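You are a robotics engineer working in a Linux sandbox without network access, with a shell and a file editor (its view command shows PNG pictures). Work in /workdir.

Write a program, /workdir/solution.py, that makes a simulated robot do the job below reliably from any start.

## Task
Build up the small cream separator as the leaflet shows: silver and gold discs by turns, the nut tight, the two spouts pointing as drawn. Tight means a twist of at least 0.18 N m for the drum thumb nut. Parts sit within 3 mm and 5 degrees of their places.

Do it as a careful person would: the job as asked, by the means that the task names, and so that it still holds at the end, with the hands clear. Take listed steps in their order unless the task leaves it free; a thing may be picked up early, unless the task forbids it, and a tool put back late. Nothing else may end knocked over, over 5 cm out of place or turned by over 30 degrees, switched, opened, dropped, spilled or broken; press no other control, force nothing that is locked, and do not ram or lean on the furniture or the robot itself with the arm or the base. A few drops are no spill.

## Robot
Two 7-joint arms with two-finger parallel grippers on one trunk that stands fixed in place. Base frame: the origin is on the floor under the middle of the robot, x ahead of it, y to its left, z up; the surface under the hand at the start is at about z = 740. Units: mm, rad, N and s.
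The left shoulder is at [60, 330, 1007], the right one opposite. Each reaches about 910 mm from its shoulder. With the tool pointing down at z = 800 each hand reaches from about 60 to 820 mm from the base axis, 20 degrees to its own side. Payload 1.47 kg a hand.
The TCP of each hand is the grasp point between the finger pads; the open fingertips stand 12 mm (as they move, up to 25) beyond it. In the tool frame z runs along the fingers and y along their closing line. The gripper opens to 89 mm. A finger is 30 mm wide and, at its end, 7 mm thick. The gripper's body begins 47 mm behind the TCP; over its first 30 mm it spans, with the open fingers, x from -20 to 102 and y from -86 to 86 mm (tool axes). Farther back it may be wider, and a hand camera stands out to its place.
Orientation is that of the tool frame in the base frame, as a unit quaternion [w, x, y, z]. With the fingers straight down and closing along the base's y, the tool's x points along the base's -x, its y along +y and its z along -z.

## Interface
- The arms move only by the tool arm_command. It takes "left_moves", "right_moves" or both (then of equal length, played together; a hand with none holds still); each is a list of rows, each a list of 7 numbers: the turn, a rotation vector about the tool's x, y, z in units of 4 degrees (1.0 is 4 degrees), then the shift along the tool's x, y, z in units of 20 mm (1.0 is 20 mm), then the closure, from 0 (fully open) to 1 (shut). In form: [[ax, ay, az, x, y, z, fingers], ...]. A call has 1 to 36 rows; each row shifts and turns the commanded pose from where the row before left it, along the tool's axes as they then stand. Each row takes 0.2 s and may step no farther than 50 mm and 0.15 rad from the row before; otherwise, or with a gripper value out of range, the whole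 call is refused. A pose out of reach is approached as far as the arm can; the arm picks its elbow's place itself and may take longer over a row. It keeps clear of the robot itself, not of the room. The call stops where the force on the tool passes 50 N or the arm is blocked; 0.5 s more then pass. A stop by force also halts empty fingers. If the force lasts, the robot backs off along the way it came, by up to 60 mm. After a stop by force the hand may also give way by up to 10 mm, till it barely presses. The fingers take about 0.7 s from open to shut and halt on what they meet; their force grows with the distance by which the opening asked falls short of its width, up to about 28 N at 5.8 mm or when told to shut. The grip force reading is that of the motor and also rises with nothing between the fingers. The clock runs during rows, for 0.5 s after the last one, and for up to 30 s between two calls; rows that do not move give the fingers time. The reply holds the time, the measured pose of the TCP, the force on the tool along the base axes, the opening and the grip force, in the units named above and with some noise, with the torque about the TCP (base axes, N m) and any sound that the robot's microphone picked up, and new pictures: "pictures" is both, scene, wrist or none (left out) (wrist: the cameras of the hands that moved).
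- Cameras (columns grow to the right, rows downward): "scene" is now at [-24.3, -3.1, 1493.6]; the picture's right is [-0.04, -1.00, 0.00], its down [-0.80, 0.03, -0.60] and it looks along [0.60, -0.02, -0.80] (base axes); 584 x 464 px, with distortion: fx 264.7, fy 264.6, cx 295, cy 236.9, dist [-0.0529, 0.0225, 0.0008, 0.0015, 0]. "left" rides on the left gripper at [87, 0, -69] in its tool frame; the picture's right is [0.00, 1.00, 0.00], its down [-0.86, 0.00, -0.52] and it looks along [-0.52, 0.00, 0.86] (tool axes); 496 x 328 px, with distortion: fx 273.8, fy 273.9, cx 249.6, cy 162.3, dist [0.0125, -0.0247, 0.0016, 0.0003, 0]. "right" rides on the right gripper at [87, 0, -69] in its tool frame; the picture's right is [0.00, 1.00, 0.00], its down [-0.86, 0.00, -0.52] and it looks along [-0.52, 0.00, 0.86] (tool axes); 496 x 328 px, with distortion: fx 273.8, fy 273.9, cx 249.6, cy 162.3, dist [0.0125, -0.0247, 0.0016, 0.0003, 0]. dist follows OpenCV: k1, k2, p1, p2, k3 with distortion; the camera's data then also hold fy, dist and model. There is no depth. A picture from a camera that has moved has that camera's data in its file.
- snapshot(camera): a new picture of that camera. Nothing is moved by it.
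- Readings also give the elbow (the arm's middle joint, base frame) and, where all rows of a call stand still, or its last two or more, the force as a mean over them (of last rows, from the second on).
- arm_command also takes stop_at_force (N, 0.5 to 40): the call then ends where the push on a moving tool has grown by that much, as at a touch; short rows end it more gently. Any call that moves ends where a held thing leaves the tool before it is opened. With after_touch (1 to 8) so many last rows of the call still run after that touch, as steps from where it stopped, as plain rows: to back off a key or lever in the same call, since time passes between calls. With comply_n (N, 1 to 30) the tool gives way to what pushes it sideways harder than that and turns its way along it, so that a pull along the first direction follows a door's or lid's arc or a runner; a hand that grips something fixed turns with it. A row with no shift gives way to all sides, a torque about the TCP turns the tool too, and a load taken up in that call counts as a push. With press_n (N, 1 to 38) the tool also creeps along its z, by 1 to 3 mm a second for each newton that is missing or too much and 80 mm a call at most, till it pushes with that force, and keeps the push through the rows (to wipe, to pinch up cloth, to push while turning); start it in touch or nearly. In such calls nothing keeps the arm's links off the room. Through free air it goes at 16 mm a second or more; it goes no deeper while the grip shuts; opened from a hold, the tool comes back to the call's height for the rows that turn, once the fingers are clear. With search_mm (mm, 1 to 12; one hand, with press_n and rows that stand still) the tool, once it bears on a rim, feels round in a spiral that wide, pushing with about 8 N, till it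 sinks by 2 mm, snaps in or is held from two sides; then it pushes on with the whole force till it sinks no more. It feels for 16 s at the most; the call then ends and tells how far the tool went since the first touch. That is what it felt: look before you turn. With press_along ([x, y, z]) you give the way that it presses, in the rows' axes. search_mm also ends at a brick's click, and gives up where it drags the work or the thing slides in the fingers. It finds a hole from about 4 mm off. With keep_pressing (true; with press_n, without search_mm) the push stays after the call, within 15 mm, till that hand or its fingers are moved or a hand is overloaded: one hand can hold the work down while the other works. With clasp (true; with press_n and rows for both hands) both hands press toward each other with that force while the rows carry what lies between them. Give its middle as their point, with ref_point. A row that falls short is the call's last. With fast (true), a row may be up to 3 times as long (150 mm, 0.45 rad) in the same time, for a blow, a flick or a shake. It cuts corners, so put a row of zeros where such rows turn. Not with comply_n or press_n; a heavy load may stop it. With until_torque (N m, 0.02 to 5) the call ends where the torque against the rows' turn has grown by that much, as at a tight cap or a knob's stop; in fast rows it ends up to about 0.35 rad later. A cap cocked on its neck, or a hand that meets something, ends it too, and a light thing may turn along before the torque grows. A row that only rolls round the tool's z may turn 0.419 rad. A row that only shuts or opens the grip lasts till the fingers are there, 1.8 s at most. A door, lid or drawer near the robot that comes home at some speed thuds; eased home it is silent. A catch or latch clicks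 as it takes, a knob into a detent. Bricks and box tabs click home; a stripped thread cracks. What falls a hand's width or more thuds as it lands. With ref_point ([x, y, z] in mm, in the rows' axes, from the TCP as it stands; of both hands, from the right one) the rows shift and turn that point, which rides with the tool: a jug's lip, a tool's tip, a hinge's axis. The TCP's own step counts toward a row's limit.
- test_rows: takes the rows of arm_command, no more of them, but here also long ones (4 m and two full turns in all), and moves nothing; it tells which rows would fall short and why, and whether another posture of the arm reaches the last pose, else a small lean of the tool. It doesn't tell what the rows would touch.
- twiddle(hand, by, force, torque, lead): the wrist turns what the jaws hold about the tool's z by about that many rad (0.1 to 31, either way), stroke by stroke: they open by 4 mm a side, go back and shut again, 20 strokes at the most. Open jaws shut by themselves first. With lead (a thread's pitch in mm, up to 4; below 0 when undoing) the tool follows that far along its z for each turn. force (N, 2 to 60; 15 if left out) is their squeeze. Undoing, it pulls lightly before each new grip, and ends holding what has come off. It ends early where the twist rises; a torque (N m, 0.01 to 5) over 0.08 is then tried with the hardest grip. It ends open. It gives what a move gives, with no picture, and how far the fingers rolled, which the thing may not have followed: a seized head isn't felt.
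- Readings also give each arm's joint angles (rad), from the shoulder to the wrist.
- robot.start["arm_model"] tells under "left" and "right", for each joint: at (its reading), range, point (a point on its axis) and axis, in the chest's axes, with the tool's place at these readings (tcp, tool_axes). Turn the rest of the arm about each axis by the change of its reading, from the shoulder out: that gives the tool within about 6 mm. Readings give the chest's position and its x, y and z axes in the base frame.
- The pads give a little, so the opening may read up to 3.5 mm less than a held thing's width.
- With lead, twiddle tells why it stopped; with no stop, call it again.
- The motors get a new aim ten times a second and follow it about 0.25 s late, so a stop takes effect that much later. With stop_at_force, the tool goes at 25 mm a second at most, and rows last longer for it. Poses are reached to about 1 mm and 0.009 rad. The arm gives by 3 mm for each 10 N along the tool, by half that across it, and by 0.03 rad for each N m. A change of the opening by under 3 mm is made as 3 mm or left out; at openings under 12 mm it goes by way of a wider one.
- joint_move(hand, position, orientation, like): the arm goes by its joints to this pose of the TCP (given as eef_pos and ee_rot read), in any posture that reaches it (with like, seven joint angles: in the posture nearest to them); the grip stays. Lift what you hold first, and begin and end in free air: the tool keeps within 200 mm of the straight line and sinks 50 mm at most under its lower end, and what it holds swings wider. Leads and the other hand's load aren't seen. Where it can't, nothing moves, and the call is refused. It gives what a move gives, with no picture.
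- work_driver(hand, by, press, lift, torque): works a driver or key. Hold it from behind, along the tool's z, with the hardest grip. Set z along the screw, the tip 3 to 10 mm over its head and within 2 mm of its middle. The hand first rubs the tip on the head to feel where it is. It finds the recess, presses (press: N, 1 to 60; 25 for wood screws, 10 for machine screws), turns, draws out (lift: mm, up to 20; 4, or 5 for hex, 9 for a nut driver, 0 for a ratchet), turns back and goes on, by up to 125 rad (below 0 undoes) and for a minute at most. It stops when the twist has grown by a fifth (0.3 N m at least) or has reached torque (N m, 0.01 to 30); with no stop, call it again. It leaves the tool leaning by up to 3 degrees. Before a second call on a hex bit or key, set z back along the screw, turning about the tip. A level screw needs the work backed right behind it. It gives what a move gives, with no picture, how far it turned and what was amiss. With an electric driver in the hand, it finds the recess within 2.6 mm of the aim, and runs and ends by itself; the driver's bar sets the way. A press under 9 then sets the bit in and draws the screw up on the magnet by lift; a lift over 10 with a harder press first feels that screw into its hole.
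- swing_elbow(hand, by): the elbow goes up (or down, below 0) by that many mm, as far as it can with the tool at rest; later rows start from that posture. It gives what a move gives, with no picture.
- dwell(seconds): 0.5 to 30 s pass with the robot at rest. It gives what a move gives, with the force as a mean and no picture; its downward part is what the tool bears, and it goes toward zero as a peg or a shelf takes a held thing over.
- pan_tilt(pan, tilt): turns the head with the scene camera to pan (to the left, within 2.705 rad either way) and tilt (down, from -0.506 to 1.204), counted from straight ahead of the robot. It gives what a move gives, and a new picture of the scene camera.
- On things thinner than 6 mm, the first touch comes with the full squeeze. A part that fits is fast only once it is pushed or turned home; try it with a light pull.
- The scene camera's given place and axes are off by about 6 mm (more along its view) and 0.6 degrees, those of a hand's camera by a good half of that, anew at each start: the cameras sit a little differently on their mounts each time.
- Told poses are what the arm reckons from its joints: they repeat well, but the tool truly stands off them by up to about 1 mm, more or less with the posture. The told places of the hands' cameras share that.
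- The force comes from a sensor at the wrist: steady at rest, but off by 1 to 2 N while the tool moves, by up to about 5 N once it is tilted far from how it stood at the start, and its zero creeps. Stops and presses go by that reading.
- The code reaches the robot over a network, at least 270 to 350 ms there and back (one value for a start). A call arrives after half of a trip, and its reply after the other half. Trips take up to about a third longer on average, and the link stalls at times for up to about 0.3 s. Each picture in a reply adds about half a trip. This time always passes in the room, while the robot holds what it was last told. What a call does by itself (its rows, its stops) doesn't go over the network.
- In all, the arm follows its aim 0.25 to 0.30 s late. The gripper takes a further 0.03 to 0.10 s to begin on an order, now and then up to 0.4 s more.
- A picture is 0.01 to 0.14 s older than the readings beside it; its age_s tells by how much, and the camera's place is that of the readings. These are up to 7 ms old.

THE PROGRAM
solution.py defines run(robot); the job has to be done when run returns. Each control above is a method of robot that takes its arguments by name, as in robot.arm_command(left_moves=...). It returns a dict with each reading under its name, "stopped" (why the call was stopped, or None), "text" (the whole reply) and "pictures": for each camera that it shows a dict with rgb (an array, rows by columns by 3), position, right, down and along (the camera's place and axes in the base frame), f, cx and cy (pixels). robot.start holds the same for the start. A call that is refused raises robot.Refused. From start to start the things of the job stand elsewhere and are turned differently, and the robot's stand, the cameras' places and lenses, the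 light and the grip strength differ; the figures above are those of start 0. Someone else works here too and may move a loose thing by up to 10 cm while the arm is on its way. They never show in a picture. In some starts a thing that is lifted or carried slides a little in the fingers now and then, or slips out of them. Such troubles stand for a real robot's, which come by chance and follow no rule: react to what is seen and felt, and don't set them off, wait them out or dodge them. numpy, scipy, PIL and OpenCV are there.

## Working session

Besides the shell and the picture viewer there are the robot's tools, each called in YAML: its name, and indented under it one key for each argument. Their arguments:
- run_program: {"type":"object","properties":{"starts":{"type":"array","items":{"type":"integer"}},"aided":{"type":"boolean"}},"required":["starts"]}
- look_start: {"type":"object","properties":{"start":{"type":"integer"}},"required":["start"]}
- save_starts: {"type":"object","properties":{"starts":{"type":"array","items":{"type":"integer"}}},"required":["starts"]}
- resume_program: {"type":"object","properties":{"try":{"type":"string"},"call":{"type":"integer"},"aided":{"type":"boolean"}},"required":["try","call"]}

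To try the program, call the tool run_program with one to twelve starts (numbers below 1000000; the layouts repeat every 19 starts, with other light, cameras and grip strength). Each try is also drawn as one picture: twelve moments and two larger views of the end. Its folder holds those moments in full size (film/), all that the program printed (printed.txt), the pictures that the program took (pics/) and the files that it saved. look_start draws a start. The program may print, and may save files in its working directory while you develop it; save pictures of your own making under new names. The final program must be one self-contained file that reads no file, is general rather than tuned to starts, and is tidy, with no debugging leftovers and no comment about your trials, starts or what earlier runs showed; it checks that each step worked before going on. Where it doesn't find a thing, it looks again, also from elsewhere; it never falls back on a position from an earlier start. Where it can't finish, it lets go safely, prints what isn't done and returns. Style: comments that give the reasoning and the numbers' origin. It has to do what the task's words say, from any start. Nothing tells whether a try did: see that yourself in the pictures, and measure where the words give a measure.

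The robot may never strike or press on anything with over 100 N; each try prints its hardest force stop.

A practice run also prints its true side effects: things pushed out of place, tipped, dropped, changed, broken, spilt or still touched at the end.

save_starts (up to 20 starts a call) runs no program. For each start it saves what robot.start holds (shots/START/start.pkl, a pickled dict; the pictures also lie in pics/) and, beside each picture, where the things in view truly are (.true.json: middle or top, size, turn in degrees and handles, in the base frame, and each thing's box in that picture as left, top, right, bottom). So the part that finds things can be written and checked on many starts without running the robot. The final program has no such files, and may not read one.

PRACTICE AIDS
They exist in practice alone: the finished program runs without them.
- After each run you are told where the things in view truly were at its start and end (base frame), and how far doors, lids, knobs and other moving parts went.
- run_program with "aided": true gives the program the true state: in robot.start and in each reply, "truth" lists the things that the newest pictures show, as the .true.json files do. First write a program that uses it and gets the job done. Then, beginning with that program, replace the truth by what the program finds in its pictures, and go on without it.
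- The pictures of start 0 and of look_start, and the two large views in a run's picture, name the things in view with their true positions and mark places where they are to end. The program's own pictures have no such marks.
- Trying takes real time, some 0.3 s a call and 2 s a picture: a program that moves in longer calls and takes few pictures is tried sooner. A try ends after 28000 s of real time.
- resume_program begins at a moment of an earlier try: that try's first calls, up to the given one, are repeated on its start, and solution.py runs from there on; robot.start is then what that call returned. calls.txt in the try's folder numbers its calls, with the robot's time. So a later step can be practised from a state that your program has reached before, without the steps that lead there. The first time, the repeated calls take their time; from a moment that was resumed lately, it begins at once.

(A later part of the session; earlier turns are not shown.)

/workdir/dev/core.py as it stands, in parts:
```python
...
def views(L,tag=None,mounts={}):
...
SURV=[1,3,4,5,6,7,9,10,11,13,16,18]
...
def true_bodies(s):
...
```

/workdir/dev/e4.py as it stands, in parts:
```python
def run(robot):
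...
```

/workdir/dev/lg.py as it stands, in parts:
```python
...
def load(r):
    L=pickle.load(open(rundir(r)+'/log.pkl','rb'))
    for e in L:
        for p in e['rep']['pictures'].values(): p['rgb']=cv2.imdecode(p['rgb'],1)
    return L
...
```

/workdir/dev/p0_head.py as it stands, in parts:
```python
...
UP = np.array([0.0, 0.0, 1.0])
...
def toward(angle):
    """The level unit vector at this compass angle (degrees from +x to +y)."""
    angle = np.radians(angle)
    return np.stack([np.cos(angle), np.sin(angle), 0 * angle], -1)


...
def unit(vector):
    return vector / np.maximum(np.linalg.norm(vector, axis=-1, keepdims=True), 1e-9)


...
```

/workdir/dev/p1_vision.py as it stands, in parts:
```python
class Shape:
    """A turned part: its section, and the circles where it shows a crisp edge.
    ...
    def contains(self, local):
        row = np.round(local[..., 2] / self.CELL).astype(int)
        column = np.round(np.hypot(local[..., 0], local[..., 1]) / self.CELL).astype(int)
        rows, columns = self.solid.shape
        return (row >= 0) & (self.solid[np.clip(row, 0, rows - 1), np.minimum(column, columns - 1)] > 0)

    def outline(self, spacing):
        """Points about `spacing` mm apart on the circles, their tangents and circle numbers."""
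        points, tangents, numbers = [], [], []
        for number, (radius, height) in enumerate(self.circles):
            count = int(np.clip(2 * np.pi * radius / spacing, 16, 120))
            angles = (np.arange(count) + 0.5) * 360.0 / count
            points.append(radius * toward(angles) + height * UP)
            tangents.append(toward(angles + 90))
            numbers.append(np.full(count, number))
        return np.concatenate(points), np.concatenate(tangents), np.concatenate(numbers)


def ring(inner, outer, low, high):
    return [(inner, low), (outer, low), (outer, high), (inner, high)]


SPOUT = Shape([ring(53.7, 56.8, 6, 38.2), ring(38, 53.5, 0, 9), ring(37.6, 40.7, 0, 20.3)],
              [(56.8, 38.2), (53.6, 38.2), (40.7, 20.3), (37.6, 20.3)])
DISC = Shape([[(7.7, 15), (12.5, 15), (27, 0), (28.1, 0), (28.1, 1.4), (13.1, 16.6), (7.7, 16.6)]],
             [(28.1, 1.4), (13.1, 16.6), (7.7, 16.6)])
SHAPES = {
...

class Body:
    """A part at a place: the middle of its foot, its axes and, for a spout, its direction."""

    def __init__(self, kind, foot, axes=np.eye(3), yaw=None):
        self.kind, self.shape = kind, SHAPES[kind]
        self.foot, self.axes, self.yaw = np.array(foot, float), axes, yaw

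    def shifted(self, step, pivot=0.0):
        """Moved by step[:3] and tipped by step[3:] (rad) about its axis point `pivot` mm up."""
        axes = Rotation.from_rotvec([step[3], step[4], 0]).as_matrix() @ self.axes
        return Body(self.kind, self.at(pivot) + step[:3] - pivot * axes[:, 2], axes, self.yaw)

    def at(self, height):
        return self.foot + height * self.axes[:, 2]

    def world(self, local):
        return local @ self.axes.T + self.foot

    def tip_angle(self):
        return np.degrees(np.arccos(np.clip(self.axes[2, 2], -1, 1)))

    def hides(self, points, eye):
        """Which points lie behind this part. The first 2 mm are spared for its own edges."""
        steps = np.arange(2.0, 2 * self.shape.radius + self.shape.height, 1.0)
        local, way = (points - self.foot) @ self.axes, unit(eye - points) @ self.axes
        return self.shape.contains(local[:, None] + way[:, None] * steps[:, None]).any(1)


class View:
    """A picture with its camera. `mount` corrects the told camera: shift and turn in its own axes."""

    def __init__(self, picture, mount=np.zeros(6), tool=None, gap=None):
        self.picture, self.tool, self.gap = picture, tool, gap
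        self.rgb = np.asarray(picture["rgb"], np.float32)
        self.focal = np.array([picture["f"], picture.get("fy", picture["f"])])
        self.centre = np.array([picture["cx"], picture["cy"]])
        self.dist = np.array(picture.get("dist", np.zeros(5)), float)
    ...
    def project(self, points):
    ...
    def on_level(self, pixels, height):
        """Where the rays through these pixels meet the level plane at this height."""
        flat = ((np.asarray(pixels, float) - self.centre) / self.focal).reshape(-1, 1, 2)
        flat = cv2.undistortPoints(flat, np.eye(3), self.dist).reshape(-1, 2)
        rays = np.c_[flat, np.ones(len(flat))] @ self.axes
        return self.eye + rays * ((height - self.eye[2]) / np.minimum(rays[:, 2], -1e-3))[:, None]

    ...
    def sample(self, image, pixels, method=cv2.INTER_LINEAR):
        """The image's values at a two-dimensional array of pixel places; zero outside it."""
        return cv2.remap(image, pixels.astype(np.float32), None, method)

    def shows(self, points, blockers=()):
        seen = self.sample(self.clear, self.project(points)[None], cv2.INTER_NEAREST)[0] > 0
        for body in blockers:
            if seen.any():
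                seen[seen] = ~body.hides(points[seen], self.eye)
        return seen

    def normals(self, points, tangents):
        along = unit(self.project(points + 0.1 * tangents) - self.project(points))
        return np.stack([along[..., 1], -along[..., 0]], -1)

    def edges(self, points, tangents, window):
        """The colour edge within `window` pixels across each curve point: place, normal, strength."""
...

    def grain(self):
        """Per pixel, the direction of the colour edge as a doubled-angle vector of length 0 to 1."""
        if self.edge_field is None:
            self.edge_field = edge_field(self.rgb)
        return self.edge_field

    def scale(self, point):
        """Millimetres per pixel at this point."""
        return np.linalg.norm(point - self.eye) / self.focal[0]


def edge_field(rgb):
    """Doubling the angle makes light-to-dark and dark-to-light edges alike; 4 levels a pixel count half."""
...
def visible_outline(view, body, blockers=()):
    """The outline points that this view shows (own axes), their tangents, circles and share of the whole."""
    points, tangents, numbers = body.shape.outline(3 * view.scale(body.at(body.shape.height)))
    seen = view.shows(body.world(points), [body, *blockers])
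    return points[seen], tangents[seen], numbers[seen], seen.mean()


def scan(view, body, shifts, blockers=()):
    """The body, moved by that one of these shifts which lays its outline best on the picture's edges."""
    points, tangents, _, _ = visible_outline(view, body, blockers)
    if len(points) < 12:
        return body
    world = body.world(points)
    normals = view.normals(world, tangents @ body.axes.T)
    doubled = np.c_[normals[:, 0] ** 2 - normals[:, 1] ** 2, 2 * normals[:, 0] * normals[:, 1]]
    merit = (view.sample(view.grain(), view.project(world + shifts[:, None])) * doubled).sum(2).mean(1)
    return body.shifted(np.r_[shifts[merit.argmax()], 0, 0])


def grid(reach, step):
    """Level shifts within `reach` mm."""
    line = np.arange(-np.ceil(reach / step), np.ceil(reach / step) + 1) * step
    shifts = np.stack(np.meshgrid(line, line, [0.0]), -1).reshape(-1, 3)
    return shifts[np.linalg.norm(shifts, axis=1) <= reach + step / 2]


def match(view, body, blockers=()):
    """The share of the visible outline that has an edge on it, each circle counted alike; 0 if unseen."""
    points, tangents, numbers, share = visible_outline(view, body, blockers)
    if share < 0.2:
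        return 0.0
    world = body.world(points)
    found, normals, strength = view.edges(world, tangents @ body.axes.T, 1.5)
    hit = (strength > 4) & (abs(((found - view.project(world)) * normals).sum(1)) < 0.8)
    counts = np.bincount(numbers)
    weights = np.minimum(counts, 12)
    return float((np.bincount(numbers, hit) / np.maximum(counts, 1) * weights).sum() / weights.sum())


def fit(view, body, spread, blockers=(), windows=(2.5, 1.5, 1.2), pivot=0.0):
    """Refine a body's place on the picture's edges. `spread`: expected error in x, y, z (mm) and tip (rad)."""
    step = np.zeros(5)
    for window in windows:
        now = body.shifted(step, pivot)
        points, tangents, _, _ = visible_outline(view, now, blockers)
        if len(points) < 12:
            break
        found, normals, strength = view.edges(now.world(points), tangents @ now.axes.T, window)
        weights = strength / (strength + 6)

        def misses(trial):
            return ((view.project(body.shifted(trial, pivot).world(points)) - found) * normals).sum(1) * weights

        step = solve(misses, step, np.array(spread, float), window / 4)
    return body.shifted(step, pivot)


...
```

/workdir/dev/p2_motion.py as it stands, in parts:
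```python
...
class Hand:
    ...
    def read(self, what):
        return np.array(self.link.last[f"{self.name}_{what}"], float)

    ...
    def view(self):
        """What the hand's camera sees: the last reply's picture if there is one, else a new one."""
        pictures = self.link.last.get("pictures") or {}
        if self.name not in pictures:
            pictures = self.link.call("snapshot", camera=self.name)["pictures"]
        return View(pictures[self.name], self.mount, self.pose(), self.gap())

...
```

View /workdir/tmp/a.png

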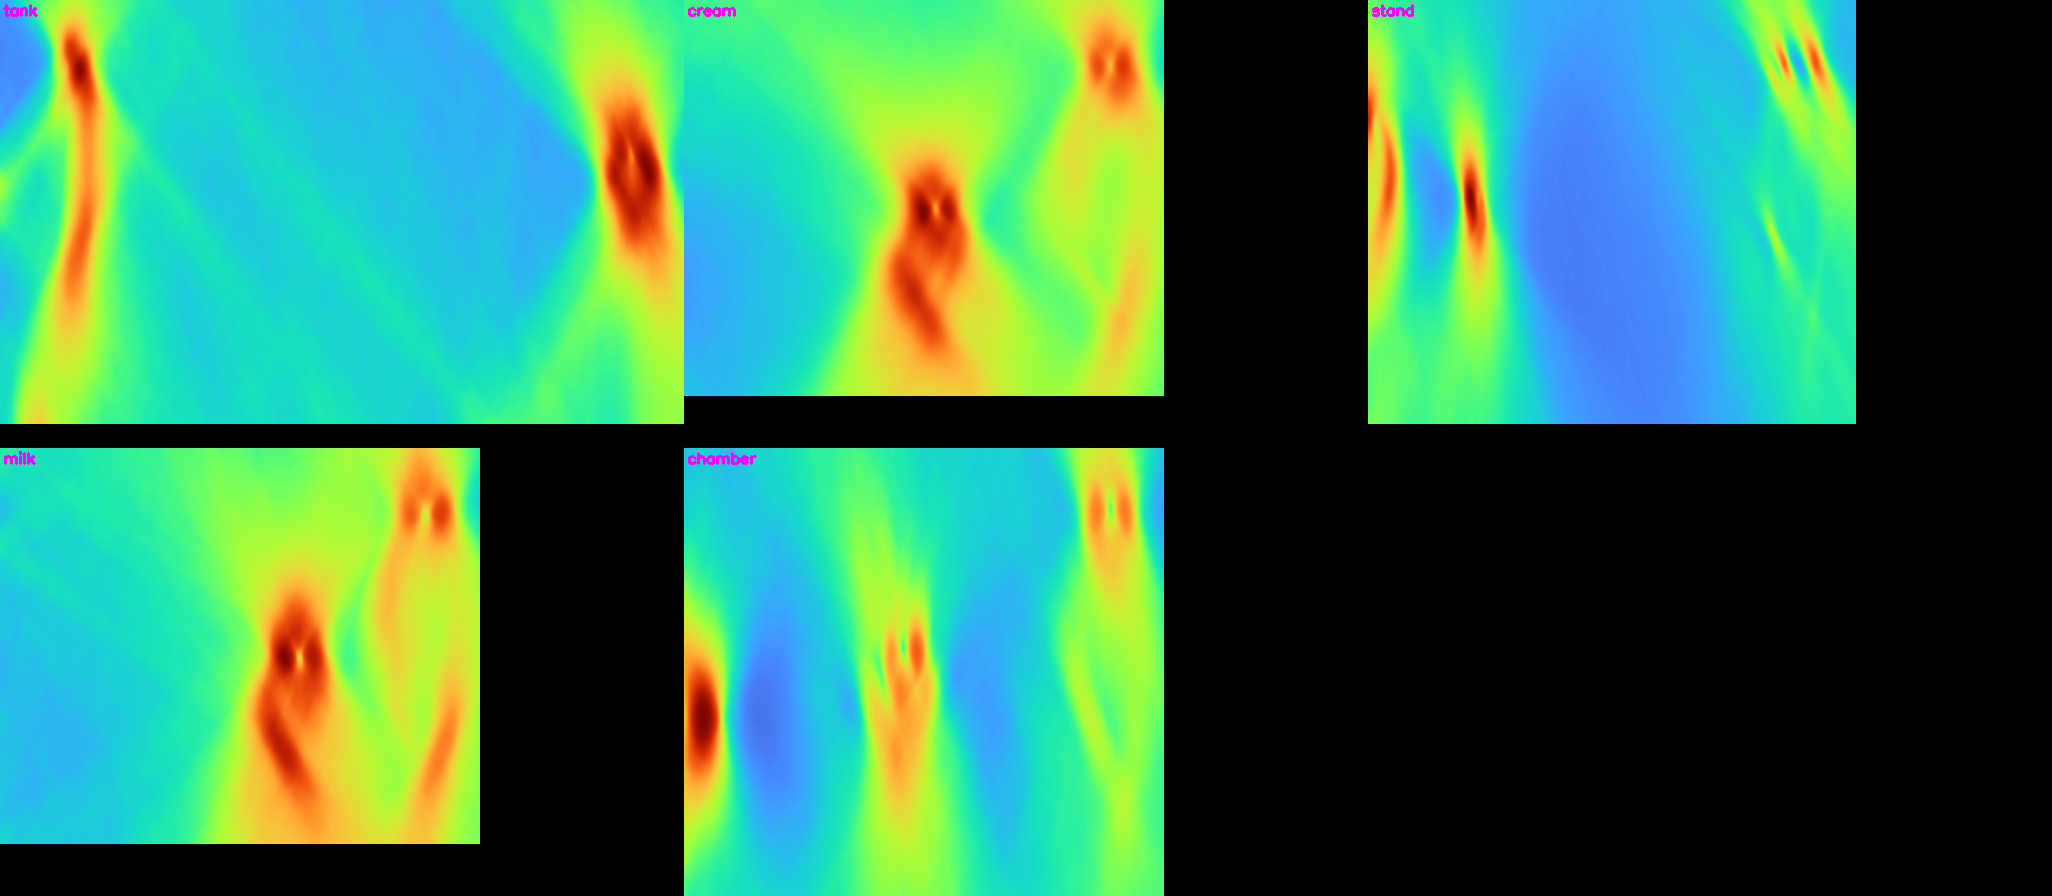

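```bash
cd /workdir/dev; python3 - <<'EOF'
s=open('p1_vision.py').read()
a=s.index("SPOUT = Shape("); b=s.index("class Body:")
s=s[:a]+'''def spout(bore):
    return Shape([ring(53.7, 56.8, 6, 38.1), ring(bore, 53.5, 0, 9), ring(bore, bore + 3.1, 0, 20)],
                 [(56.8, 38.1), (53.7, 38.1), (bore + 3.1, 20), (bore, 20)])


DISC = Shape([[(7.7, 15), (12.5, 15), (27, 0), (28.1, 0), (28.1, 1.4), (13.1, 16.6), (7.7, 16.6)]],
             [(28.1, 1.4), (13.1, 16.6), (7.7, 16.6)])
SHAPES = {
    "stand": Shape([ring(53.8, 57.8, 88, 112),
                    [(0, 0), (44, 0), (36, 25), (36, 60), (57.8, 78), (57.8, 90), (0, 90)],
                    ring(0, 14.8, 88, 95), ring(0, 4.5, 93, 105)],
                   [(57.8, 112), (53.8, 112), (14.8, 95)]),
    "tank": Shape([[(0, 0), (53.5, 0), (57, 6), (82.5, 40), (82.5, 94.5), (79.5, 94.5), (79.5, 41), (54, 10), (0, 10)],
                   ring(0, 5.5, 10, 86), ring(0, 11.8, 86, 107)],
                  [(82.5, 94.5), (79.5, 94.5), (11.8, 107)]),
    "milk": spout(37.7),
    "cream": spout(31.7),
    "chamber": Shape([ring(53.7, 56.8, 6, 44.8), ring(4.3, 53.5, 0, 19), ring(27.8, 30.9, 19, 27)],
                     [(56.8, 44.8), (53.7, 44.8), (30.9, 27), (27.8, 27), (4.3, 19)]),
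    "hood": Shape([[(31, 0), (34, 0), (34, 31.5), (16, 49.5), (16, 60), (7.5, 60), (7.5, 50), (31, 30)]],
                  [(34, 31.5), (16, 60), (7.5, 60)]),
    "base": Shape([[(0, 0), (34, 0), (34, 7), (24.1, 7), (13.2, 17.5), (13.2, 19), (7, 19), (7, 67),
                    (6, 68), (6, 77.5), (5.4, 78.2), (0, 78.2)]],
                  [(34, 7), (24.1, 7.3), (13.2, 19), (5.4, 78.2)]),
    "top": Shape([[(7.7, 15), (12.5, 15), (27.5, 0), (28.7, 0), (28.7, 1.2), (13, 16), (11.3, 16),
                   (11.3, 26.8), (7.7, 26.8)]],
                 [(28.7, 1.2), (11.3, 26.8), (7.7, 26.8)]),
    "silver": DISC,
    "gold": DISC,
    "float": Shape([ring(0, 25, 0, 10), ring(0, 7, 10, 24)], [(24.9, 10), (6.9, 23.8)]),
    "nut": Shape([ring(6.3, 13.3, 0, 12.9)], [(13.3, 12.9), (6.3, 12.9)]),
}

# Hue (degrees), least saturation and least brightness of the coloured parts; the others are grey or white.
TINTS = {"stand": (-15, 16, 0.3, 0.15), "cream": (28, 65, 0.42, 0.15), "gold": (31, 65, 0.45, 0.25),
         "nut": (24, 68, 0.3, 0.2), "top": (200, 240, 0.25, 0.15), "float": (10, 28, 0.52, 0.55),
         "chamber": (90, 170, 0.19, 0.15)}


def tinted(kind, rgb):
    """Which pixels have this part's colour."""
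    hue, saturation, value = np.moveaxis(cv2.cvtColor(rgb / np.float32(255), cv2.COLOR_RGB2HSV), -1, 0)
    if kind not in TINTS:
        mat = (hue > 70) & (hue < 170) & (saturation > 0.12) & (value < 0.56)
        return (saturation < 0.36) & (value > 0.2) & ~mat
    low, high, vivid, bright = TINTS[kind]
    return ((hue - low) % 360 < high - low) & (saturation > vivid) & (value > bright)


'''+s[b:]
s=s.replace('''        return np.concatenate(points), np.concatenate(tangents), np.concatenate(numbers)

''','''        return np.concatenate(points), np.concatenate(tangents), np.concatenate(numbers)

    def skin(self):
        """Points spread over the faces that look up."""
        radii = np.linspace(0, self.radius - 1.5, 12)[2:]
        columns = self.solid[:, np.round(radii / self.CELL).astype(int)]
        tops = (columns * np.arange(len(columns))[:, None]).max(0) * self.CELL
        points = radii[:, None, None] * toward(np.arange(0, 360, 15.0)) + tops[:, None, None] * UP
        return points[columns.any(0)].reshape(-1, 3)

''',1)
s=s.replace('''        self.foot, self.axes, self.yaw = np.array(foot, float), axes, yaw
''','''        self.foot, self.axes, self.yaw = np.array(foot, float), axes, yaw
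        self.merit = 0.0
''')
s+='''

def colouring(view, body, blockers=()):
    """The share of the body's visible faces that has its colour."""
    points = body.world(body.shape.skin())
    points = points[view.shows(points, [body, *blockers])]
    if len(points) < 15:
        return 0.0
    return float(tinted(body.kind, view.sample(view.rgb, view.project(points)[None])).mean())


def merit(view, body, blockers=()):
    """From 0 to 1, how well the picture bears out this body, by its edges and its colour."""
    return match(view, body, blockers) * min(1.0, colouring(view, body, blockers) / 0.75)


class Plan:
    """A picture redrawn as a plan of a level plane, where every level circle is round."""

    def __init__(self, view, low, high):
        self.view = view
        self.cell = view.scale(np.r_[np.clip(view.eye[:2], low, high), TABLE])
        self.places = np.stack(np.meshgrid(*(np.arange(a, b, self.cell) for a, b in zip(low, high))), -1)
        self.levels = {}

    def level(self, height):
        """Colours and edge directions on the plane at this height, to the nearest 2 mm."""
        height = 2 * round(height / 2)
        if height not in self.levels:
            pixels = self.view.project(np.dstack([self.places, np.full(self.places.shape[:2], height)]))
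            rgb = self.view.sample(self.view.rgb, pixels)
            clear = self.view.sample(self.view.clear, pixels, cv2.INTER_NEAREST)[..., None]
            self.levels[height] = rgb * clear, (edge_field(rgb) * clear).astype(np.float32)
        return self.levels[height]

    def offsets(self, radius):
        line = np.arange(-int(radius / self.cell) - 2, int(radius / self.cell) + 3) * self.cell
        x, y = np.meshgrid(line, line)
        return np.hypot(x, y), np.arctan2(y, x)

    def ring_votes(self, radius, height):
        """For each place, how much of a circle round it lies on edges that run its way."""
        distance, angle = self.offsets(radius)
        band = np.maximum(1 - abs(distance - radius) / self.cell, 0)
        field = self.level(height)[1]
        return sum(cv2.filter2D(field[..., k], -1, band * wave(2 * angle) / band.sum(), borderType=cv2.BORDER_CONSTANT)
                   for k, wave in enumerate((np.cos, np.sin)))

    def candidates(self, kind, floor, count):
        """The likeliest places for a part of this kind that stands at the height `floor`."""
        shape = SHAPES[kind]
        votes = np.mean([self.ring_votes(radius, floor + height) for radius, height in shape.circles], 0)
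        radius, height = shape.circles[0]
        distance = self.offsets(radius)[0]
        band = ((distance < radius) & (distance > 0.6 * radius)).astype(np.float32)
        colour = tinted(kind, self.level(floor + height)[0]).astype(np.float32)
        votes = votes * np.minimum(cv2.filter2D(colour, -1, band / band.sum(), borderType=cv2.BORDER_CONSTANT), 0.6)
        peaks = (votes == ndimage.maximum_filter(votes, int(16 / self.cell) + 1)) & (votes > 0.08)
        order = np.argsort(-votes[peaks])[:count]
        return [Body(kind, np.r_[place, floor]) for place in self.places[peaks][order]]


# Discs rest 22 mm over the table on the shoulders of their pegs.
PEG_SHOULDER = TABLE + 22
ON_PEGS = ("silver", "gold", "top")


def detect(view, kinds, low=(150, -850), high=(1100, 650), depth=1.0):
    """The upright parts of these kinds that a picture shows in an area, each with its merit."""
    rows, columns = view.clear.shape
    corners = view.on_level([(0, 0), (columns, 0), (0, rows), (columns, rows)], TABLE)[:, :2]
    low, high = np.maximum(low, corners.min(0) - 40), np.minimum(high, corners.max(0) + 40)
    if (high - low).min() < 20:
        return []
    plan, found = Plan(view, low, high), []
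    for kind in kinds:
        for floor in (PEG_SHOULDER, TABLE) if kind in ON_PEGS else (TABLE,):
            for guess in plan.candidates(kind, floor, 6):
                body = fit(view, guess, [2, 2, depth, 1e-4, 1e-4], windows=(1.5, 1.2))
                share = visible_outline(view, body)[3]
                body.merit = merit(view, body) * min(1.0, 0.5 + share)
                if body.merit > 0.3:
                    found.append(body)
    return found
'''
open('p1_vision.py','w').write(s)
EOF
cat > det1.py <<'EOF'
from core import *
import time
from multiprocessing import Pool
M=pickle.load(open('mounts.pkl','rb'))
def one(s):
    L=load(f'7:{s}'); B=true_bodies(s); out=[]; t=time.time()
    for v in views(L,'survey',{h:M[s,h] for h in('left','right')}):
        out+=detect(v,list(SHAPES))
    txt=f'{s} t={time.time()-t:.0f} '
    same=lambda a,b:(a.kind==b.kind or (a.kind=='gold' and b.kind=='silver')) and np.linalg.norm((a.foot-b.foot)*[1,1,.4])<6
    for b in B: txt+=f"{b.kind[:4]}:{max([a.merit for a in out if same(a,b)],default=0):.2f} "
    txt+='\n   false: '
    for a in sorted(out,key=lambda a:-a.merit):
        if not any(same(a,b) for b in B) and a.merit>.5:
            nb=min(B,key=lambda b:np.linalg.norm((a.foot-b.foot)[:2])); d=np.linalg.norm((a.foot-nb.foot)[:2])
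            if d>nb.shape.radius+a.shape.radius*.5 or a.merit>.75: txt+=f"{a.kind}@{a.foot[2]:.0f}:{a.merit:.2f}({nb.kind} {d:.0f}) "
    return txt
with Pool(os.cpu_count()) as p: print('\n'.join(p.map(one,SURV)))
EOF
nproc; time python3 det1.py
```

```text
2
1 t=31 base:0.97 silv:1.00 silv:0.99 silv:0.98 silv:0.99 silv:0.98 top:1.00 hood:0.99 milk:0.99 crea:1.00 cham:1.00 floa:1.00 tank:0.67 nut:1.00 stan:1.00 
   false: top@740:0.94(top 1) gold@740:0.84(silver 11) gold@740:0.82(silver 6) gold@740:0.81(silver 15) silver@740:0.81(silver 7) silver@740:0.81(silver 13) silver@740:0.80(silver 19) silver@740:0.79(silver 4) nut@740:0.78(silver 12) silver@740:0.76(silver 17) nut@740:0.76(silver 6) nut@740:0.72(tank 428) nut@740:0.69(silver 45) nut@740:0.59(top 384) nut@740:0.59(silver 46) nut@740:0.58(cream 142) nut@740:0.58(float 243) nut@740:0.57(base 59) nut@740:0.56(top 394) nut@740:0.56(stand 107) chamber@740:0.56(base 267) silver@740:0.54(float 198) silver@740:0.54(cream 398) nut@740:0.53(tank 427) nut@740:0.53(stand 105) nut@740:0.53(silver 40) nut@740:0.52(base 58) base@740:0.52(cream 396) chamber@740:0.52(tank 247) hood@740:0.51(float 352) silver@762:0.51(float 167) silver@740:0.51(float 364) 
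3 t=28 base:0.94 silv:0.99 silv:0.99 silv:1.00 silv:1.00 silv:1.00 top:1.00 hood:1.00 milk:0.99 crea:0.99 cham:1.00 floa:0.81 tank:0.91 nut:1.00 stan:0.98 
   false: gold@740:0.98(silver 11) silver@740:0.92(silver 15) silver@740:0.88(silver 12) top@740:0.88(top 9) gold@740:0.88(silver 4) nut@740:0.88(silver 13) silver@740:0.85(silver 7) nut@740:0.84(silver 15) silver@740:0.84(silver 7) top@740:0.84(top 8) silver@740:0.84(silver 10) silver@740:0.84(silver 9) gold@740:0.83(silver 12) silver@740:0.81(silver 13) silver@740:0.81(silver 17) silver@740:0.80(silver 12) gold@740:0.79(silver 8) silver@740:0.79(silver 18) silver@740:0.77(silver 11) silver@740:0.77(silver 5) silver@740:0.76(silver 16) nut@740:0.72(cream 200) nut@740:0.66(stand 138) nut@740:0.62(silver 362) nut@740:0.57(stand 142) gold@740:0.51(silver 51) gold@762:0.51(silver 53) base@740:0.51(float 164) 
4 t=31 base:0.97 silv:1.00 silv:1.00 silv:1.00 silv:1.00 silv:1.00 top:1.00 hood:1.00 milk:0.97 crea:1.00 cham:1.00 floa:0.97 tank:0.59 nut:1.00 stan:1.00 
   false: gold@740:0.87(silver 9) top@740:0.87(top 12) top@740:0.86(top 6) silver@740:0.86(silver 7) nut@740:0.84(silver 8) nut@740:0.84(silver 12) gold@740:0.84(silver 16) gold@740:0.84(silver 12) gold@740:0.82(silver 7) top@740:0.82(top 17) silver@740:0.81(silver 11) silver@740:0.81(silver 13) silver@740:0.81(silver 12) silver@740:0.81(silver 7) top@740:0.80(top 17) silver@740:0.80(silver 16) silver@740:0.80(silver 11) nut@740:0.79(silver 8) nut@740:0.78(silver 19) silver@740:0.77(silver 10) gold@740:0.77(silver 14) silver@740:0.77(silver 11) nut@740:0.69(float 245) gold@740:0.65(tank 375) silver@740:0.64(nut 200) silver@762:0.63(float 225) gold@740:0.63(tank 388) base@740:0.62(nut 188) hood@740:0.61(nut 326) gold@740:0.61(tank 377) silver@762:0.60(cream 191) nut@740:0.59(tank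 381) nut@740:0.59(float 301) silver@762:0.58(float 178) hood@740:0.57(cream 184) silver@762:0.57(nut 198) gold@740:0.56(tank 377) nut@740:0.56(nut 128) nut@740:0.56(float 274) hood@740:0.56(cream 191) silver@740:0.55(nut 186) silver@740:0.54(float 234) base@740:0.54(float 292) silver@740:0.54(float 286) base@740:0.54(float 137) silver@762:0.53(float 274) nut@740:0.53(tank 383) nut@740:0.53(top 42) nut@740:0.53(cream 115) silver@762:0.53(cream 193) base@740:0.53(float 209) hood@740:0.53(cream 190) hood@740:0.52(float 130) base@740:0.52(cream 189) milk@740:0.52(nut 158) silver@762:0.52(nut 156) gold@762:0.52(tank 356) 
5 t=26 base:0.98 silv:1.00 silv:1.00 silv:0.99 silv:1.00 silv:1.00 top:1.00 hood:1.00 milk:0.96 crea:1.00 cham:1.00 floa:1.00 tank:0.76 nut:1.00 stan:1.00 
   false: silver@740:0.91(silver 8) gold@740:0.89(silver 9) top@740:0.87(top 8) silver@740:0.87(silver 13) gold@740:0.86(silver 5) silver@740:0.86(silver 12) silver@740:0.85(silver 5) silver@740:0.85(silver 16) gold@740:0.85(silver 15) silver@740:0.84(silver 20) gold@740:0.84(silver 15) nut@740:0.81(silver 18) silver@740:0.80(silver 12) top@740:0.79(top 11) top@740:0.78(top 20) nut@740:0.78(silver 12) gold@740:0.78(silver 12) hood@740:0.75(silver 13) gold@740:0.75(silver 1) hood@740:0.71(nut 249) nut@740:0.67(nut 100) silver@740:0.67(nut 277) nut@740:0.66(nut 102) base@740:0.65(cream 178) silver@740:0.65(cream 166) hood@740:0.65(float 151) hood@740:0.61(cream 121) base@740:0.60(float 200) silver@762:0.60(float 219) silver@740:0.60(float 232) hood@740:0.59(nut 121) silver@740:0.59(float 219) hood@740:0.59(cream 225) silver@762:0.59(float 217) base@740:0.58(float 123) hood@740:0.58(float 113) nut@740:0.58(float 276) silver@740:0.57(float 271) silver@762:0.57(cream 145) hood@740:0.56(float 217) nut@740:0.56(float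 248) milk@740:0.56(nut 195) silver@740:0.56(nut 234) hood@740:0.56(cream 137) tank@740:0.55(float 159) milk@740:0.55(nut 159) hood@740:0.55(float 334) gold@740:0.54(cream 80) silver@762:0.54(float 119) base@740:0.53(cream 156) nut@740:0.53(top 436) nut@740:0.53(silver 44) chamber@740:0.52(cream 115) silver@762:0.52(float 258) milk@740:0.52(nut 141) nut@740:0.51(silver 46) nut@740:0.51(nut 105) tank@740:0.51(nut 181) hood@740:0.51(float 189) tank@740:0.51(nut 160) tank@740:0.50(float 157) silver@740:0.50(nut 152) tank@740:0.50(float 239) hood@740:0.50(cream 222) 
6 t=29 base:1.00 silv:1.00 silv:0.99 silv:1.00 silv:0.99 silv:0.99 top:1.00 hood:1.00 milk:0.99 crea:1.00 cham:1.00 floa:1.00 tank:0.89 nut:1.00 stan:1.00 
   false: top@740:0.92(top 3) nut@740:0.86(silver 26) silver@740:0.84(silver 18) silver@740:0.84(silver 25) top@740:0.84(top 22) silver@740:0.84(silver 12) gold@740:0.83(silver 21) gold@740:0.82(silver 12) silver@740:0.81(silver 9) silver@740:0.81(silver 9) gold@740:0.81(silver 4) silver@740:0.81(silver 13) gold@740:0.80(silver 6) silver@740:0.79(silver 7) nut@740:0.78(silver 16) silver@740:0.77(silver 20) silver@740:0.76(silver 12) nut@740:0.76(silver 4) silver@740:0.75(silver 17) nut@740:0.72(cream 113) nut@740:0.72(tank 498) nut@740:0.69(cream 107) gold@762:0.67(top 396) nut@740:0.66(cream 76) nut@740:0.62(cream 132) nut@740:0.62(cream 95) gold@762:0.61(top 404) gold@762:0.60(top 418) nut@740:0.59(silver 46) gold@740:0.59(top 411) gold@762:0.59(top 434) gold@740:0.58(top 460) base@740:0.58(float 187) gold@740:0.58(tank 487) gold@740:0.57(top 393) nut@740:0.57(hood 51) gold@762:0.57(top 373) silver@740:0.57(cream 258) nut@740:0.56(float 286) gold@762:0.55(top 420) gold@740:0.55(top 423) silver@762:0.55(cream 140) nut@740:0.55(silver 42) hood@740:0.54(float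 175) base@740:0.53(float 170) base@740:0.53(cream 147) nut@740:0.53(tank 472) hood@740:0.52(float 240) gold@762:0.52(top 428) milk@740:0.51(cream 143) hood@740:0.51(float 171) silver@762:0.51(cream 250) base@740:0.50(float 225) 
7 t=28 base:0.98 silv:1.00 silv:0.99 silv:1.00 silv:1.00 silv:1.00 top:1.00 hood:1.00 milk:0.97 crea:0.99 cham:0.99 floa:1.00 tank:0.86 nut:1.00 stan:0.99 
   false: silver@740:0.88(silver 15) silver@740:0.87(silver 11) gold@740:0.85(silver 13) silver@740:0.85(silver 5) silver@740:0.85(silver 16) top@740:0.85(top 10) gold@740:0.84(silver 10) nut@740:0.83(silver 11) silver@740:0.83(silver 6) top@740:0.83(top 9) gold@740:0.81(silver 9) nut@740:0.81(silver 10) gold@740:0.79(silver 15) silver@740:0.78(silver 9) gold@740:0.78(silver 9) silver@740:0.77(silver 8) top@740:0.76(top 19) silver@740:0.75(silver 13) nut@740:0.62(top 42) nut@740:0.62(cream 151) nut@740:0.59(cream 92) nut@740:0.56(cream 229) nut@740:0.55(silver 46) float@740:0.54(silver 275) 
9 t=28 base:0.83 silv:0.93 silv:0.96 silv:0.97 silv:0.96 silv:0.98 top:0.85 hood:0.94 milk:0.55 crea:0.49 cham:0.91 floa:1.00 tank:0.73 nut:0.97 stan:0.91 
   false: silver@740:0.80(silver 17) gold@740:0.76(silver 13) nut@740:0.75(silver 6) gold@740:0.65(silver 52) silver@740:0.56(float 148) silver@762:0.54(milk 185) base@740:0.52(float 151) tank@740:0.52(cream 183) tank@740:0.51(cream 159) silver@740:0.51(milk 190) 
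10 t=28 base:0.93 silv:0.99 silv:0.93 silv:0.96 silv:1.00 silv:0.98 top:0.90 hood:1.00 milk:0.43 crea:0.96 cham:1.00 floa:0.94 tank:0.53 nut:1.00 stan:0.91 
   false: gold@740:0.87(silver 17) silver@740:0.82(silver 12) top@740:0.80(top 3) silver@740:0.78(silver 19) silver@740:0.76(silver 19) silver@740:0.75(silver 5) nut@740:0.69(silver 49) nut@740:0.59(cream 181) silver@762:0.56(cream 220) silver@740:0.56(cream 238) nut@740:0.56(chamber 336) gold@740:0.56(cream 74) nut@740:0.55(top 462) silver@740:0.54(cream 241) nut@740:0.53(top 376) silver@740:0.52(float 301) silver@762:0.52(float 291) hood@740:0.52(float 212) gold@740:0.51(silver 50) tank@740:0.51(cream 210) chamber@740:0.51(tank 134) hood@740:0.51(cream 224) base@740:0.50(chamber 246) 
11 t=30 base:0.94 silv:1.00 silv:0.99 silv:1.00 silv:0.99 silv:0.99 top:1.00 hood:1.00 milk:0.54 crea:1.00 cham:0.97 floa:0.92 tank:0.89 nut:1.00 stan:0.96 
   false: top@740:0.90(top 6) gold@740:0.81(silver 19) gold@740:0.81(silver 5) gold@740:0.77(silver 11) silver@740:0.77(silver 9) silver@740:0.77(silver 3) silver@740:0.76(silver 10) nut@740:0.76(silver 7) nut@740:0.75(top 377) nut@740:0.69(top 390) nut@740:0.66(stand 121) nut@740:0.62(stand 116) nut@740:0.62(top 368) nut@740:0.61(stand 134) nut@740:0.59(top 405) nut@740:0.59(stand 229) hood@740:0.57(float 181) silver@762:0.55(float 218) base@740:0.54(cream 232) nut@740:0.53(stand 142) nut@740:0.53(silver 42) silver@740:0.52(float 235) gold@762:0.52(cream 80) hood@740:0.51(float 193) hood@740:0.50(stand 225) 
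13 t=32 base:0.97 silv:1.00 silv:0.97 silv:0.99 silv:0.99 silv:1.00 top:1.00 hood:0.96 milk:0.99 crea:1.00 cham:1.00 floa:1.00 tank:0.89 nut:1.00 stan:1.00 
   false: nut@740:0.97(silver 18) gold@740:0.87(silver 16) silver@740:0.84(silver 16) top@740:0.82(top 2) silver@740:0.81(silver 19) silver@740:0.81(silver 20) gold@740:0.79(silver 7) silver@740:0.75(silver 10) nut@740:0.69(tank 488) nut@740:0.66(top 410) silver@740:0.63(float 260) nut@740:0.62(stand 128) silver@740:0.62(cream 284) base@740:0.62(float 235) gold@762:0.60(top 399) nut@740:0.59(float 249) silver@762:0.58(cream 267) base@740:0.58(float 162) hood@740:0.57(float 227) silver@740:0.57(cream 282) silver@762:0.57(cream 238) silver@762:0.57(float 163) nut@740:0.56(stand 120) hood@740:0.55(float 390) hood@740:0.55(cream 424) silver@762:0.55(float 229) silver@762:0.54(cream 265) hood@740:0.54(cream 241) base@740:0.54(float 240) hood@740:0.53(cream 253) nut@740:0.53(top 391) nut@740:0.53(cream 115) gold@762:0.53(top 348) hood@740:0.53(float 236) gold@762:0.52(top 424) silver@740:0.52(cream 228) silver@762:0.51(cream 271) silver@740:0.51(cream 224) tank@740:0.51(float 361) gold@740:0.51(stand 123) base@740:0.51(float 194) hood@740:0.51(float 256) tank@740:0.50(cream 394) base@740:0.50(cream 233) 
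16 t=29 base:0.99 silv:1.00 silv:0.98 silv:1.00 silv:0.99 silv:0.99 top:0.94 hood:1.00 milk:0.85 crea:0.99 cham:1.00 floa:1.00 tank:0.95 nut:1.00 stan:0.95 
   false: nut@740:0.91(silver 4) nut@740:0.91(silver 16) gold@740:0.84(silver 4) nut@740:0.84(silver 9) gold@740:0.84(silver 7) gold@740:0.83(silver 20) top@740:0.82(top 6) silver@740:0.81(silver 2) silver@740:0.81(silver 4) gold@740:0.80(silver 12) silver@740:0.79(silver 5) nut@740:0.69(silver 49) nut@740:0.66(nut 128) nut@740:0.66(float 273) nut@740:0.66(silver 41) base@740:0.63(float 253) nut@740:0.62(silver 41) nut@740:0.62(float 106) silver@740:0.60(float 228) nut@740:0.59(stand 113) nut@740:0.59(nut 125) silver@762:0.59(float 221) hood@740:0.59(float 212) silver@740:0.57(cream 314) nut@740:0.56(cream 67) silver@740:0.56(float 197) nut@740:0.56(float 286) silver@740:0.55(tank 468) base@740:0.55(float 244) silver@740:0.55(float 232) chamber@740:0.55(tank 274) chamber@740:0.55(tank 339) silver@740:0.55(float 184) base@740:0.55(float 226) nut@740:0.53(float 107) nut@740:0.53(cream 75) silver@740:0.53(cream 177) chamber@740:0.53(top 79) hood@740:0.53(cream 288) silver@740:0.53(float 162) silver@762:0.52(float 289) silver@762:0.52(float 158) silver@762:0.52(float 161) gold@762:0.52(cream 74) milk@740:0.52(chamber 423) silver@762:0.51(float 177) silver@740:0.51(cream 183) base@740:0.51(float 183) silver@762:0.51(nut 322) milk@740:0.51(cream 187) chamber@740:0.50(stand 128) hood@740:0.50(float 184) hood@740:0.50(float 154) 
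18 t=31 base:0.98 silv:1.00 silv:1.00 silv:1.00 silv:1.00 silv:0.99 top:1.00 hood:1.00 milk:0.98 crea:1.00 cham:0.99 floa:0.95 tank:0.88 nut:1.00 stan:1.00 
   false: top@740:0.86(top 8) gold@740:0.85(silver 16) silver@740:0.85(silver 5) gold@740:0.85(silver 4) top@740:0.85(top 9) nut@740:0.85(silver 4) nut@740:0.84(silver 6) silver@740:0.84(silver 9) gold@740:0.83(silver 10) silver@740:0.82(silver 9) gold@740:0.81(silver 5) silver@740:0.81(silver 19) silver@740:0.81(silver 13) silver@740:0.80(silver 11) silver@740:0.80(silver 8) silver@740:0.80(silver 17) silver@740:0.78(silver 9) gold@740:0.78(silver 14) hood@740:0.69(cream 349) base@740:0.67(cream 331) nut@740:0.66(cream 115) nut@740:0.66(stand 126) nut@740:0.63(cream 71) nut@740:0.62(stand 109) tank@740:0.62(cream 280) silver@762:0.61(chamber 318) silver@740:0.61(chamber 329) hood@740:0.60(cream 320) hood@740:0.60(chamber 201) silver@762:0.60(cream 332) silver@762:0.59(chamber 209) gold@740:0.59(silver 43) silver@740:0.58(chamber 215) base@740:0.58(chamber 298) gold@762:0.58(top 359) silver@762:0.58(cream 301) hood@740:0.57(cream 251) gold@740:0.57(silver 50) nut@740:0.56(stand 141) nut@740:0.56(cream 108) nut@740:0.56(chamber 331) nut@740:0.56(silver 48) hood@740:0.55(cream 333) hood@740:0.55(cream 263) hood@740:0.55(chamber 285) tank@740:0.55(cream 322) hood@740:0.55(cream 289) nut@740:0.54(silver 41) base@740:0.54(chamber 269) tank@740:0.54(cream 282) nut@740:0.53(cream 84) gold@762:0.53(silver 47) silver@762:0.53(cream 260) gold@762:0.52(top 44) chamber@740:0.52(tank 131) nut@740:0.52(chamber 338) base@740:0.52(cream 295) gold@740:0.52(silver 52) nut@740:0.51(chamber 172) base@740:0.51(cream 286) milk@740:0.51(cream 267) tank@740:0.50(cream 298) 
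real	2m58.017s
user	5m37.669s
sys	0m7.619s
```

```bash
cd /workdir/dev; python3 - <<'EOF'
s=open('p1_vision.py').read()
a=s.index("    def hides(self"); b=s.index("class View:")
s=s[:a]+'''    def hides(self, points, eye):
        """Which points lie behind this part. The first 2 mm are spared for its own edges."""
        local, way = (points - self.foot) @ self.axes, unit(eye - points) @ self.axes
        way[abs(way) < 1e-6] = 1e-6
        reach = self.shape.radius
        ends = (np.array([[-reach, -reach, 0], [reach, reach, self.shape.height]])[:, None] - local) / way
        enter, leave = np.maximum(ends.min(0).max(1), 2.0), ends.max(0).min(1)
        hidden = leave > enter
        if hidden.any():
            steps = enter[hidden, None] + np.arange(0, (leave - enter).max(), 1.5)
            hidden[hidden] = self.shape.contains(local[hidden, None] + way[hidden, None] * steps[..., None]).any(1)
        return hidden


'''+s[b:]
s=s.replace('''    def grain(self):
        """Per pixel, the direction of the colour edge as a doubled-angle vector of length 0 to 1."""
        if self.edge_field is None:
            self.edge_field = edge_field(self.rgb)
        return self.edge_field
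''','''    def alignment(self, points, tangents, shifts=np.zeros((1, 3))):
        """For each shift of these curve points: 1 on a strong edge that runs their way, -1 across one."""
        if self.edge_field is None:
            self.edge_field = edge_field(self.rgb)
        x, y = self.normals(points, tangents).T
        found = self.sample(self.edge_field, self.project(points + shifts[:, None]))
        return found[..., 0] * (x * x - y * y) + found[..., 1] * 2 * x * y
''')
a=s.index("    world = body.world(points)\n    normals = view.normals(world"); b=s.index("def grid(")
s=s[:a]+'''    votes = view.alignment(body.world(points), tangents @ body.axes.T, shifts).mean(1)
    return body.shifted(np.r_[shifts[votes.argmax()], 0, 0])


'''+s[b:]
a=s.index("def match("); b=s.index("def fit(")
s=s[:a]+'''def match(view, body, blockers=()):
    """The share of the visible outline that lies on edges running its way; chance gives about 0."""
    points, tangents, numbers, share = visible_outline(view, body, blockers)
    if share < 0.15:
        return 0.0
    votes = np.clip(2.5 * view.alignment(body.world(points), tangents @ body.axes.T)[0], -1, 1)
    counts = np.bincount(numbers)
    weights = np.minimum(counts, 12)
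    return float((np.bincount(numbers, votes) / np.maximum(counts, 1) * weights).sum() / weights.sum())


'''+s[b:]
s=s.replace("(votes > 0.08)","(votes > 0.12)")
s=s.replace("plan.candidates(kind, floor, 6)","plan.candidates(kind, floor, 5 if kind in ON_PEGS + ('nut',) else 2)")
s=s.replace("windows=(1.5, 1.2))\n                share","windows=(1.5,))\n                share")
open('p1_vision.py','w').write(s)
EOF
cat > det1.py <<'EOF'
from core import *
import time
from multiprocessing import Pool
M=pickle.load(open('mounts.pkl','rb'))
def one(s):
    L=load(f'7:{s}'); B=true_bodies(s); out=[]; t=time.time()
    for v in views(L,'survey',{h:M[s,h] for h in('left','right')}):
        out+=detect(v,list(SHAPES))
    txt=f'{s} t={time.time()-t:.0f} '
    same=lambda a,b:(a.kind==b.kind or (a.kind=='gold' and b.kind=='silver')) and np.linalg.norm((a.foot-b.foot)*[1,1,.4])<6
    for b in B: txt+=f"{b.kind[:2]}{100*max([a.merit for a in out if same(a,b)],default=0):.0f} "
    txt+='\n   false: '; seen=set()
    for a in sorted(out,key=lambda a:-a.merit):
        if not any(same(a,b) for b in B) and a.merit>.35:
            nb=min(B,key=lambda b:np.linalg.norm((a.foot-b.foot)[:2])); d=np.linalg.norm((a.foot-nb.foot)[:2]); far=d>nb.shape.radius+a.shape.radius*.5
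            if (a.kind,far) in seen or len(seen)>6: continue
            seen.add((a.kind,far)); txt+=f"{a.kind}{100*a.merit:.0f}({nb.kind[:2]+str(int(d)) if not far else 'FAR'}) "
    return txt
with Pool(os.cpu_count()) as p: print('\n'.join(p.map(one,SURV)))
EOF
time python3 det1.py
```

```text
1 t=31 ba93 si100 si100 si92 si100 si100 to99 ho99 mi100 cr100 ch99 fl100 ta93 nu100 st100 
   false: gold100(si6) nut100(si9) silver100(si4) top100(to1) cream99(cr6) nut91(FAR) hood83(si7) 
3 t=30 ba89 si100 si98 si100 si100 si100 to98 ho100 mi99 cr100 ch99 fl77 ta96 nu100 st100 
   false: silver100(si7) gold99(si11) top99(to7) nut99(si13) cream98(cr6) milk92(mi16) hood85(si5) 
4 t=32 ba86 si100 si100 si100 si100 si100 to100 ho100 mi100 cr100 ch98 fl100 ta99 nu100 st100 
   false: top100(to5) silver100(si10) nut100(si17) gold100(si11) cream98(cr6) milk96(mi7) float90(fl10) 
5 t=29 ba99 si100 si100 si100 si100 si100 to98 ho100 mi100 cr100 ch98 fl98 ta100 nu100 st100 
   false: silver100(si8) gold100(si4) nut100(si6) top100(to8) hood95(si8) nut76(FAR) float70(fl10) 
6 t=27 ba100 si100 si100 si100 si100 si100 to99 ho100 mi100 cr100 ch99 fl100 ta97 nu100 st100 
   false: silver100(si11) gold100(si3) nut100(si4) top99(to2) hood88(ba0) base73(ho13) nut71(FAR) 
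7 t=28 ba91 si99 si100 si100 si100 si100 to98 ho100 mi100 cr100 ch100 fl99 ta90 nu100 st100 
   false: silver100(si13) gold100(si8) nut100(si19) top98(to10) milk97(mi10) cream96(cr12) nut87(FAR) 
9 t=26 ba78 si90 si89 si99 si86 si99 to92 ho96 mi99 cr99 ch95 fl93 ta98 nu100 st98 
   false: milk100(mi6) silver99(si17) cream97(cr14) top93(to8) tank92(ta6) nut91(si14) gold90(si3) 
10 t=29 ba86 si93 si92 si94 si90 si91 to95 ho97 mi99 cr100 ch98 fl88 ta93 nu100 st100 
   false: top97(to9) silver97(si14) milk95(mi8) cream94(cr13) nut93(si9) gold91(si1) float80(fl11) 
11 t=25 ba95 si100 si100 si100 si98 si98 to98 ho100 mi100 cr100 ch97 fl97 ta97 nu100 st99 
   false: silver100(si9) gold100(si10) nut100(si6) top100(to5) milk98(mi6) float86(fl10) nut80(FAR) 
13 t=25 ba94 si99 si100 si93 si100 si99 to100 ho96 mi100 cr100 ch98 fl96 ta97 nu100 st100 
   false: top100(to2) gold100(si6) nut100(si12) silver100(si4) cream94(cr15) milk91(mi6) hood84(si6) 
16 t=24 ba82 si90 si100 si98 si99 si100 to92 ho100 mi100 cr100 ch99 fl100 ta98 nu100 st98 
   false: silver100(si3) nut99(si26) gold99(si7) top96(to6) nut69(FAR) base66(si4) hood63(ba9) 
18 t=26 ba96 si100 si100 si100 si100 si100 to100 ho100 mi100 cr100 ch99 fl77 ta95 nu100 st100 
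   false: top100(to7) silver100(si9) nut100(si3) gold100(si15) hood84(si10) milk83(mi13) nut73(FAR) 
real	2m48.008s
user	5m1.832s
sys	0m10.858s
```

```bash
cd /workdir/dev; python3 - <<'EOF'
s=open('p1_vision.py').read()
a=s.index("def match("); b=s.index("def fit(")
s=s[:a]+'''def match(view, body, blockers=()):
    """The share of the visible outline that lies within 0.8 pixels of an edge running its way."""
    points, tangents, numbers, share = visible_outline(view, body, blockers)
    if share < 0.15:
        return 0.0
    points, tangents = body.world(points), tangents @ body.axes.T
    found, normals, strength = view.edges(points, tangents, 1.5)
    hit = ((strength > 3) & (abs(((found - view.project(points)) * normals).sum(1)) < 0.8)
           & (view.alignment(points, tangents)[0] > 0.15))
    counts = np.bincount(numbers)
    weights = np.minimum(counts, 12)
    return float((np.bincount(numbers, hit) / np.maximum(counts, 1) * weights).sum() / weights.sum())


'''+s[b:]
open('p1_vision.py','w').write(s)
EOF
cat > prof.py <<'EOF'
from core import *
import cProfile,pstats
M=pickle.load(open('mounts.pkl','rb'));s=4
L=load(f'7:{s}'); V=views(L,'survey',{h:M[s,h] for h in('left','right')})
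cProfile.run('for v in V: detect(v,list(SHAPES))','/tmp/p')
pstats.Stats('/tmp/p').sort_stats('tottime').print_stats(9)
EOF
python3 prof.py | tail -16
```

```text
   Ordered by: internal time
   List reduced from 187 to 9 due to restriction <9>

   ncalls  tottime  percall  cumtime  percall filename:lineno(function)
      777   13.230    0.017   13.230    0.017 {filter2D}
     6424    4.710    0.001    5.195    0.001 /workdir/dev/p1_vision.py:152(project)
    15955    2.651    0.000    2.651    0.000 {method 'reduce' of 'numpy.ufunc' objects}
     2130    1.246    0.001    1.246    0.001 {remap}
      210    0.781    0.004    0.781    0.004 {built-in method scipy.ndimage._nd_image.min_or_max_filter1d}
      140    0.762    0.005    3.997    0.029 /workdir/dev/p1_vision.py:228(edge_field)
      441    0.641    0.001   11.192    0.025 /workdir/dev/p1_vision.py:362(level)
      338    0.639    0.002    0.767    0.002 /workdir/dev/p1_vision.py:88(tinted)
```

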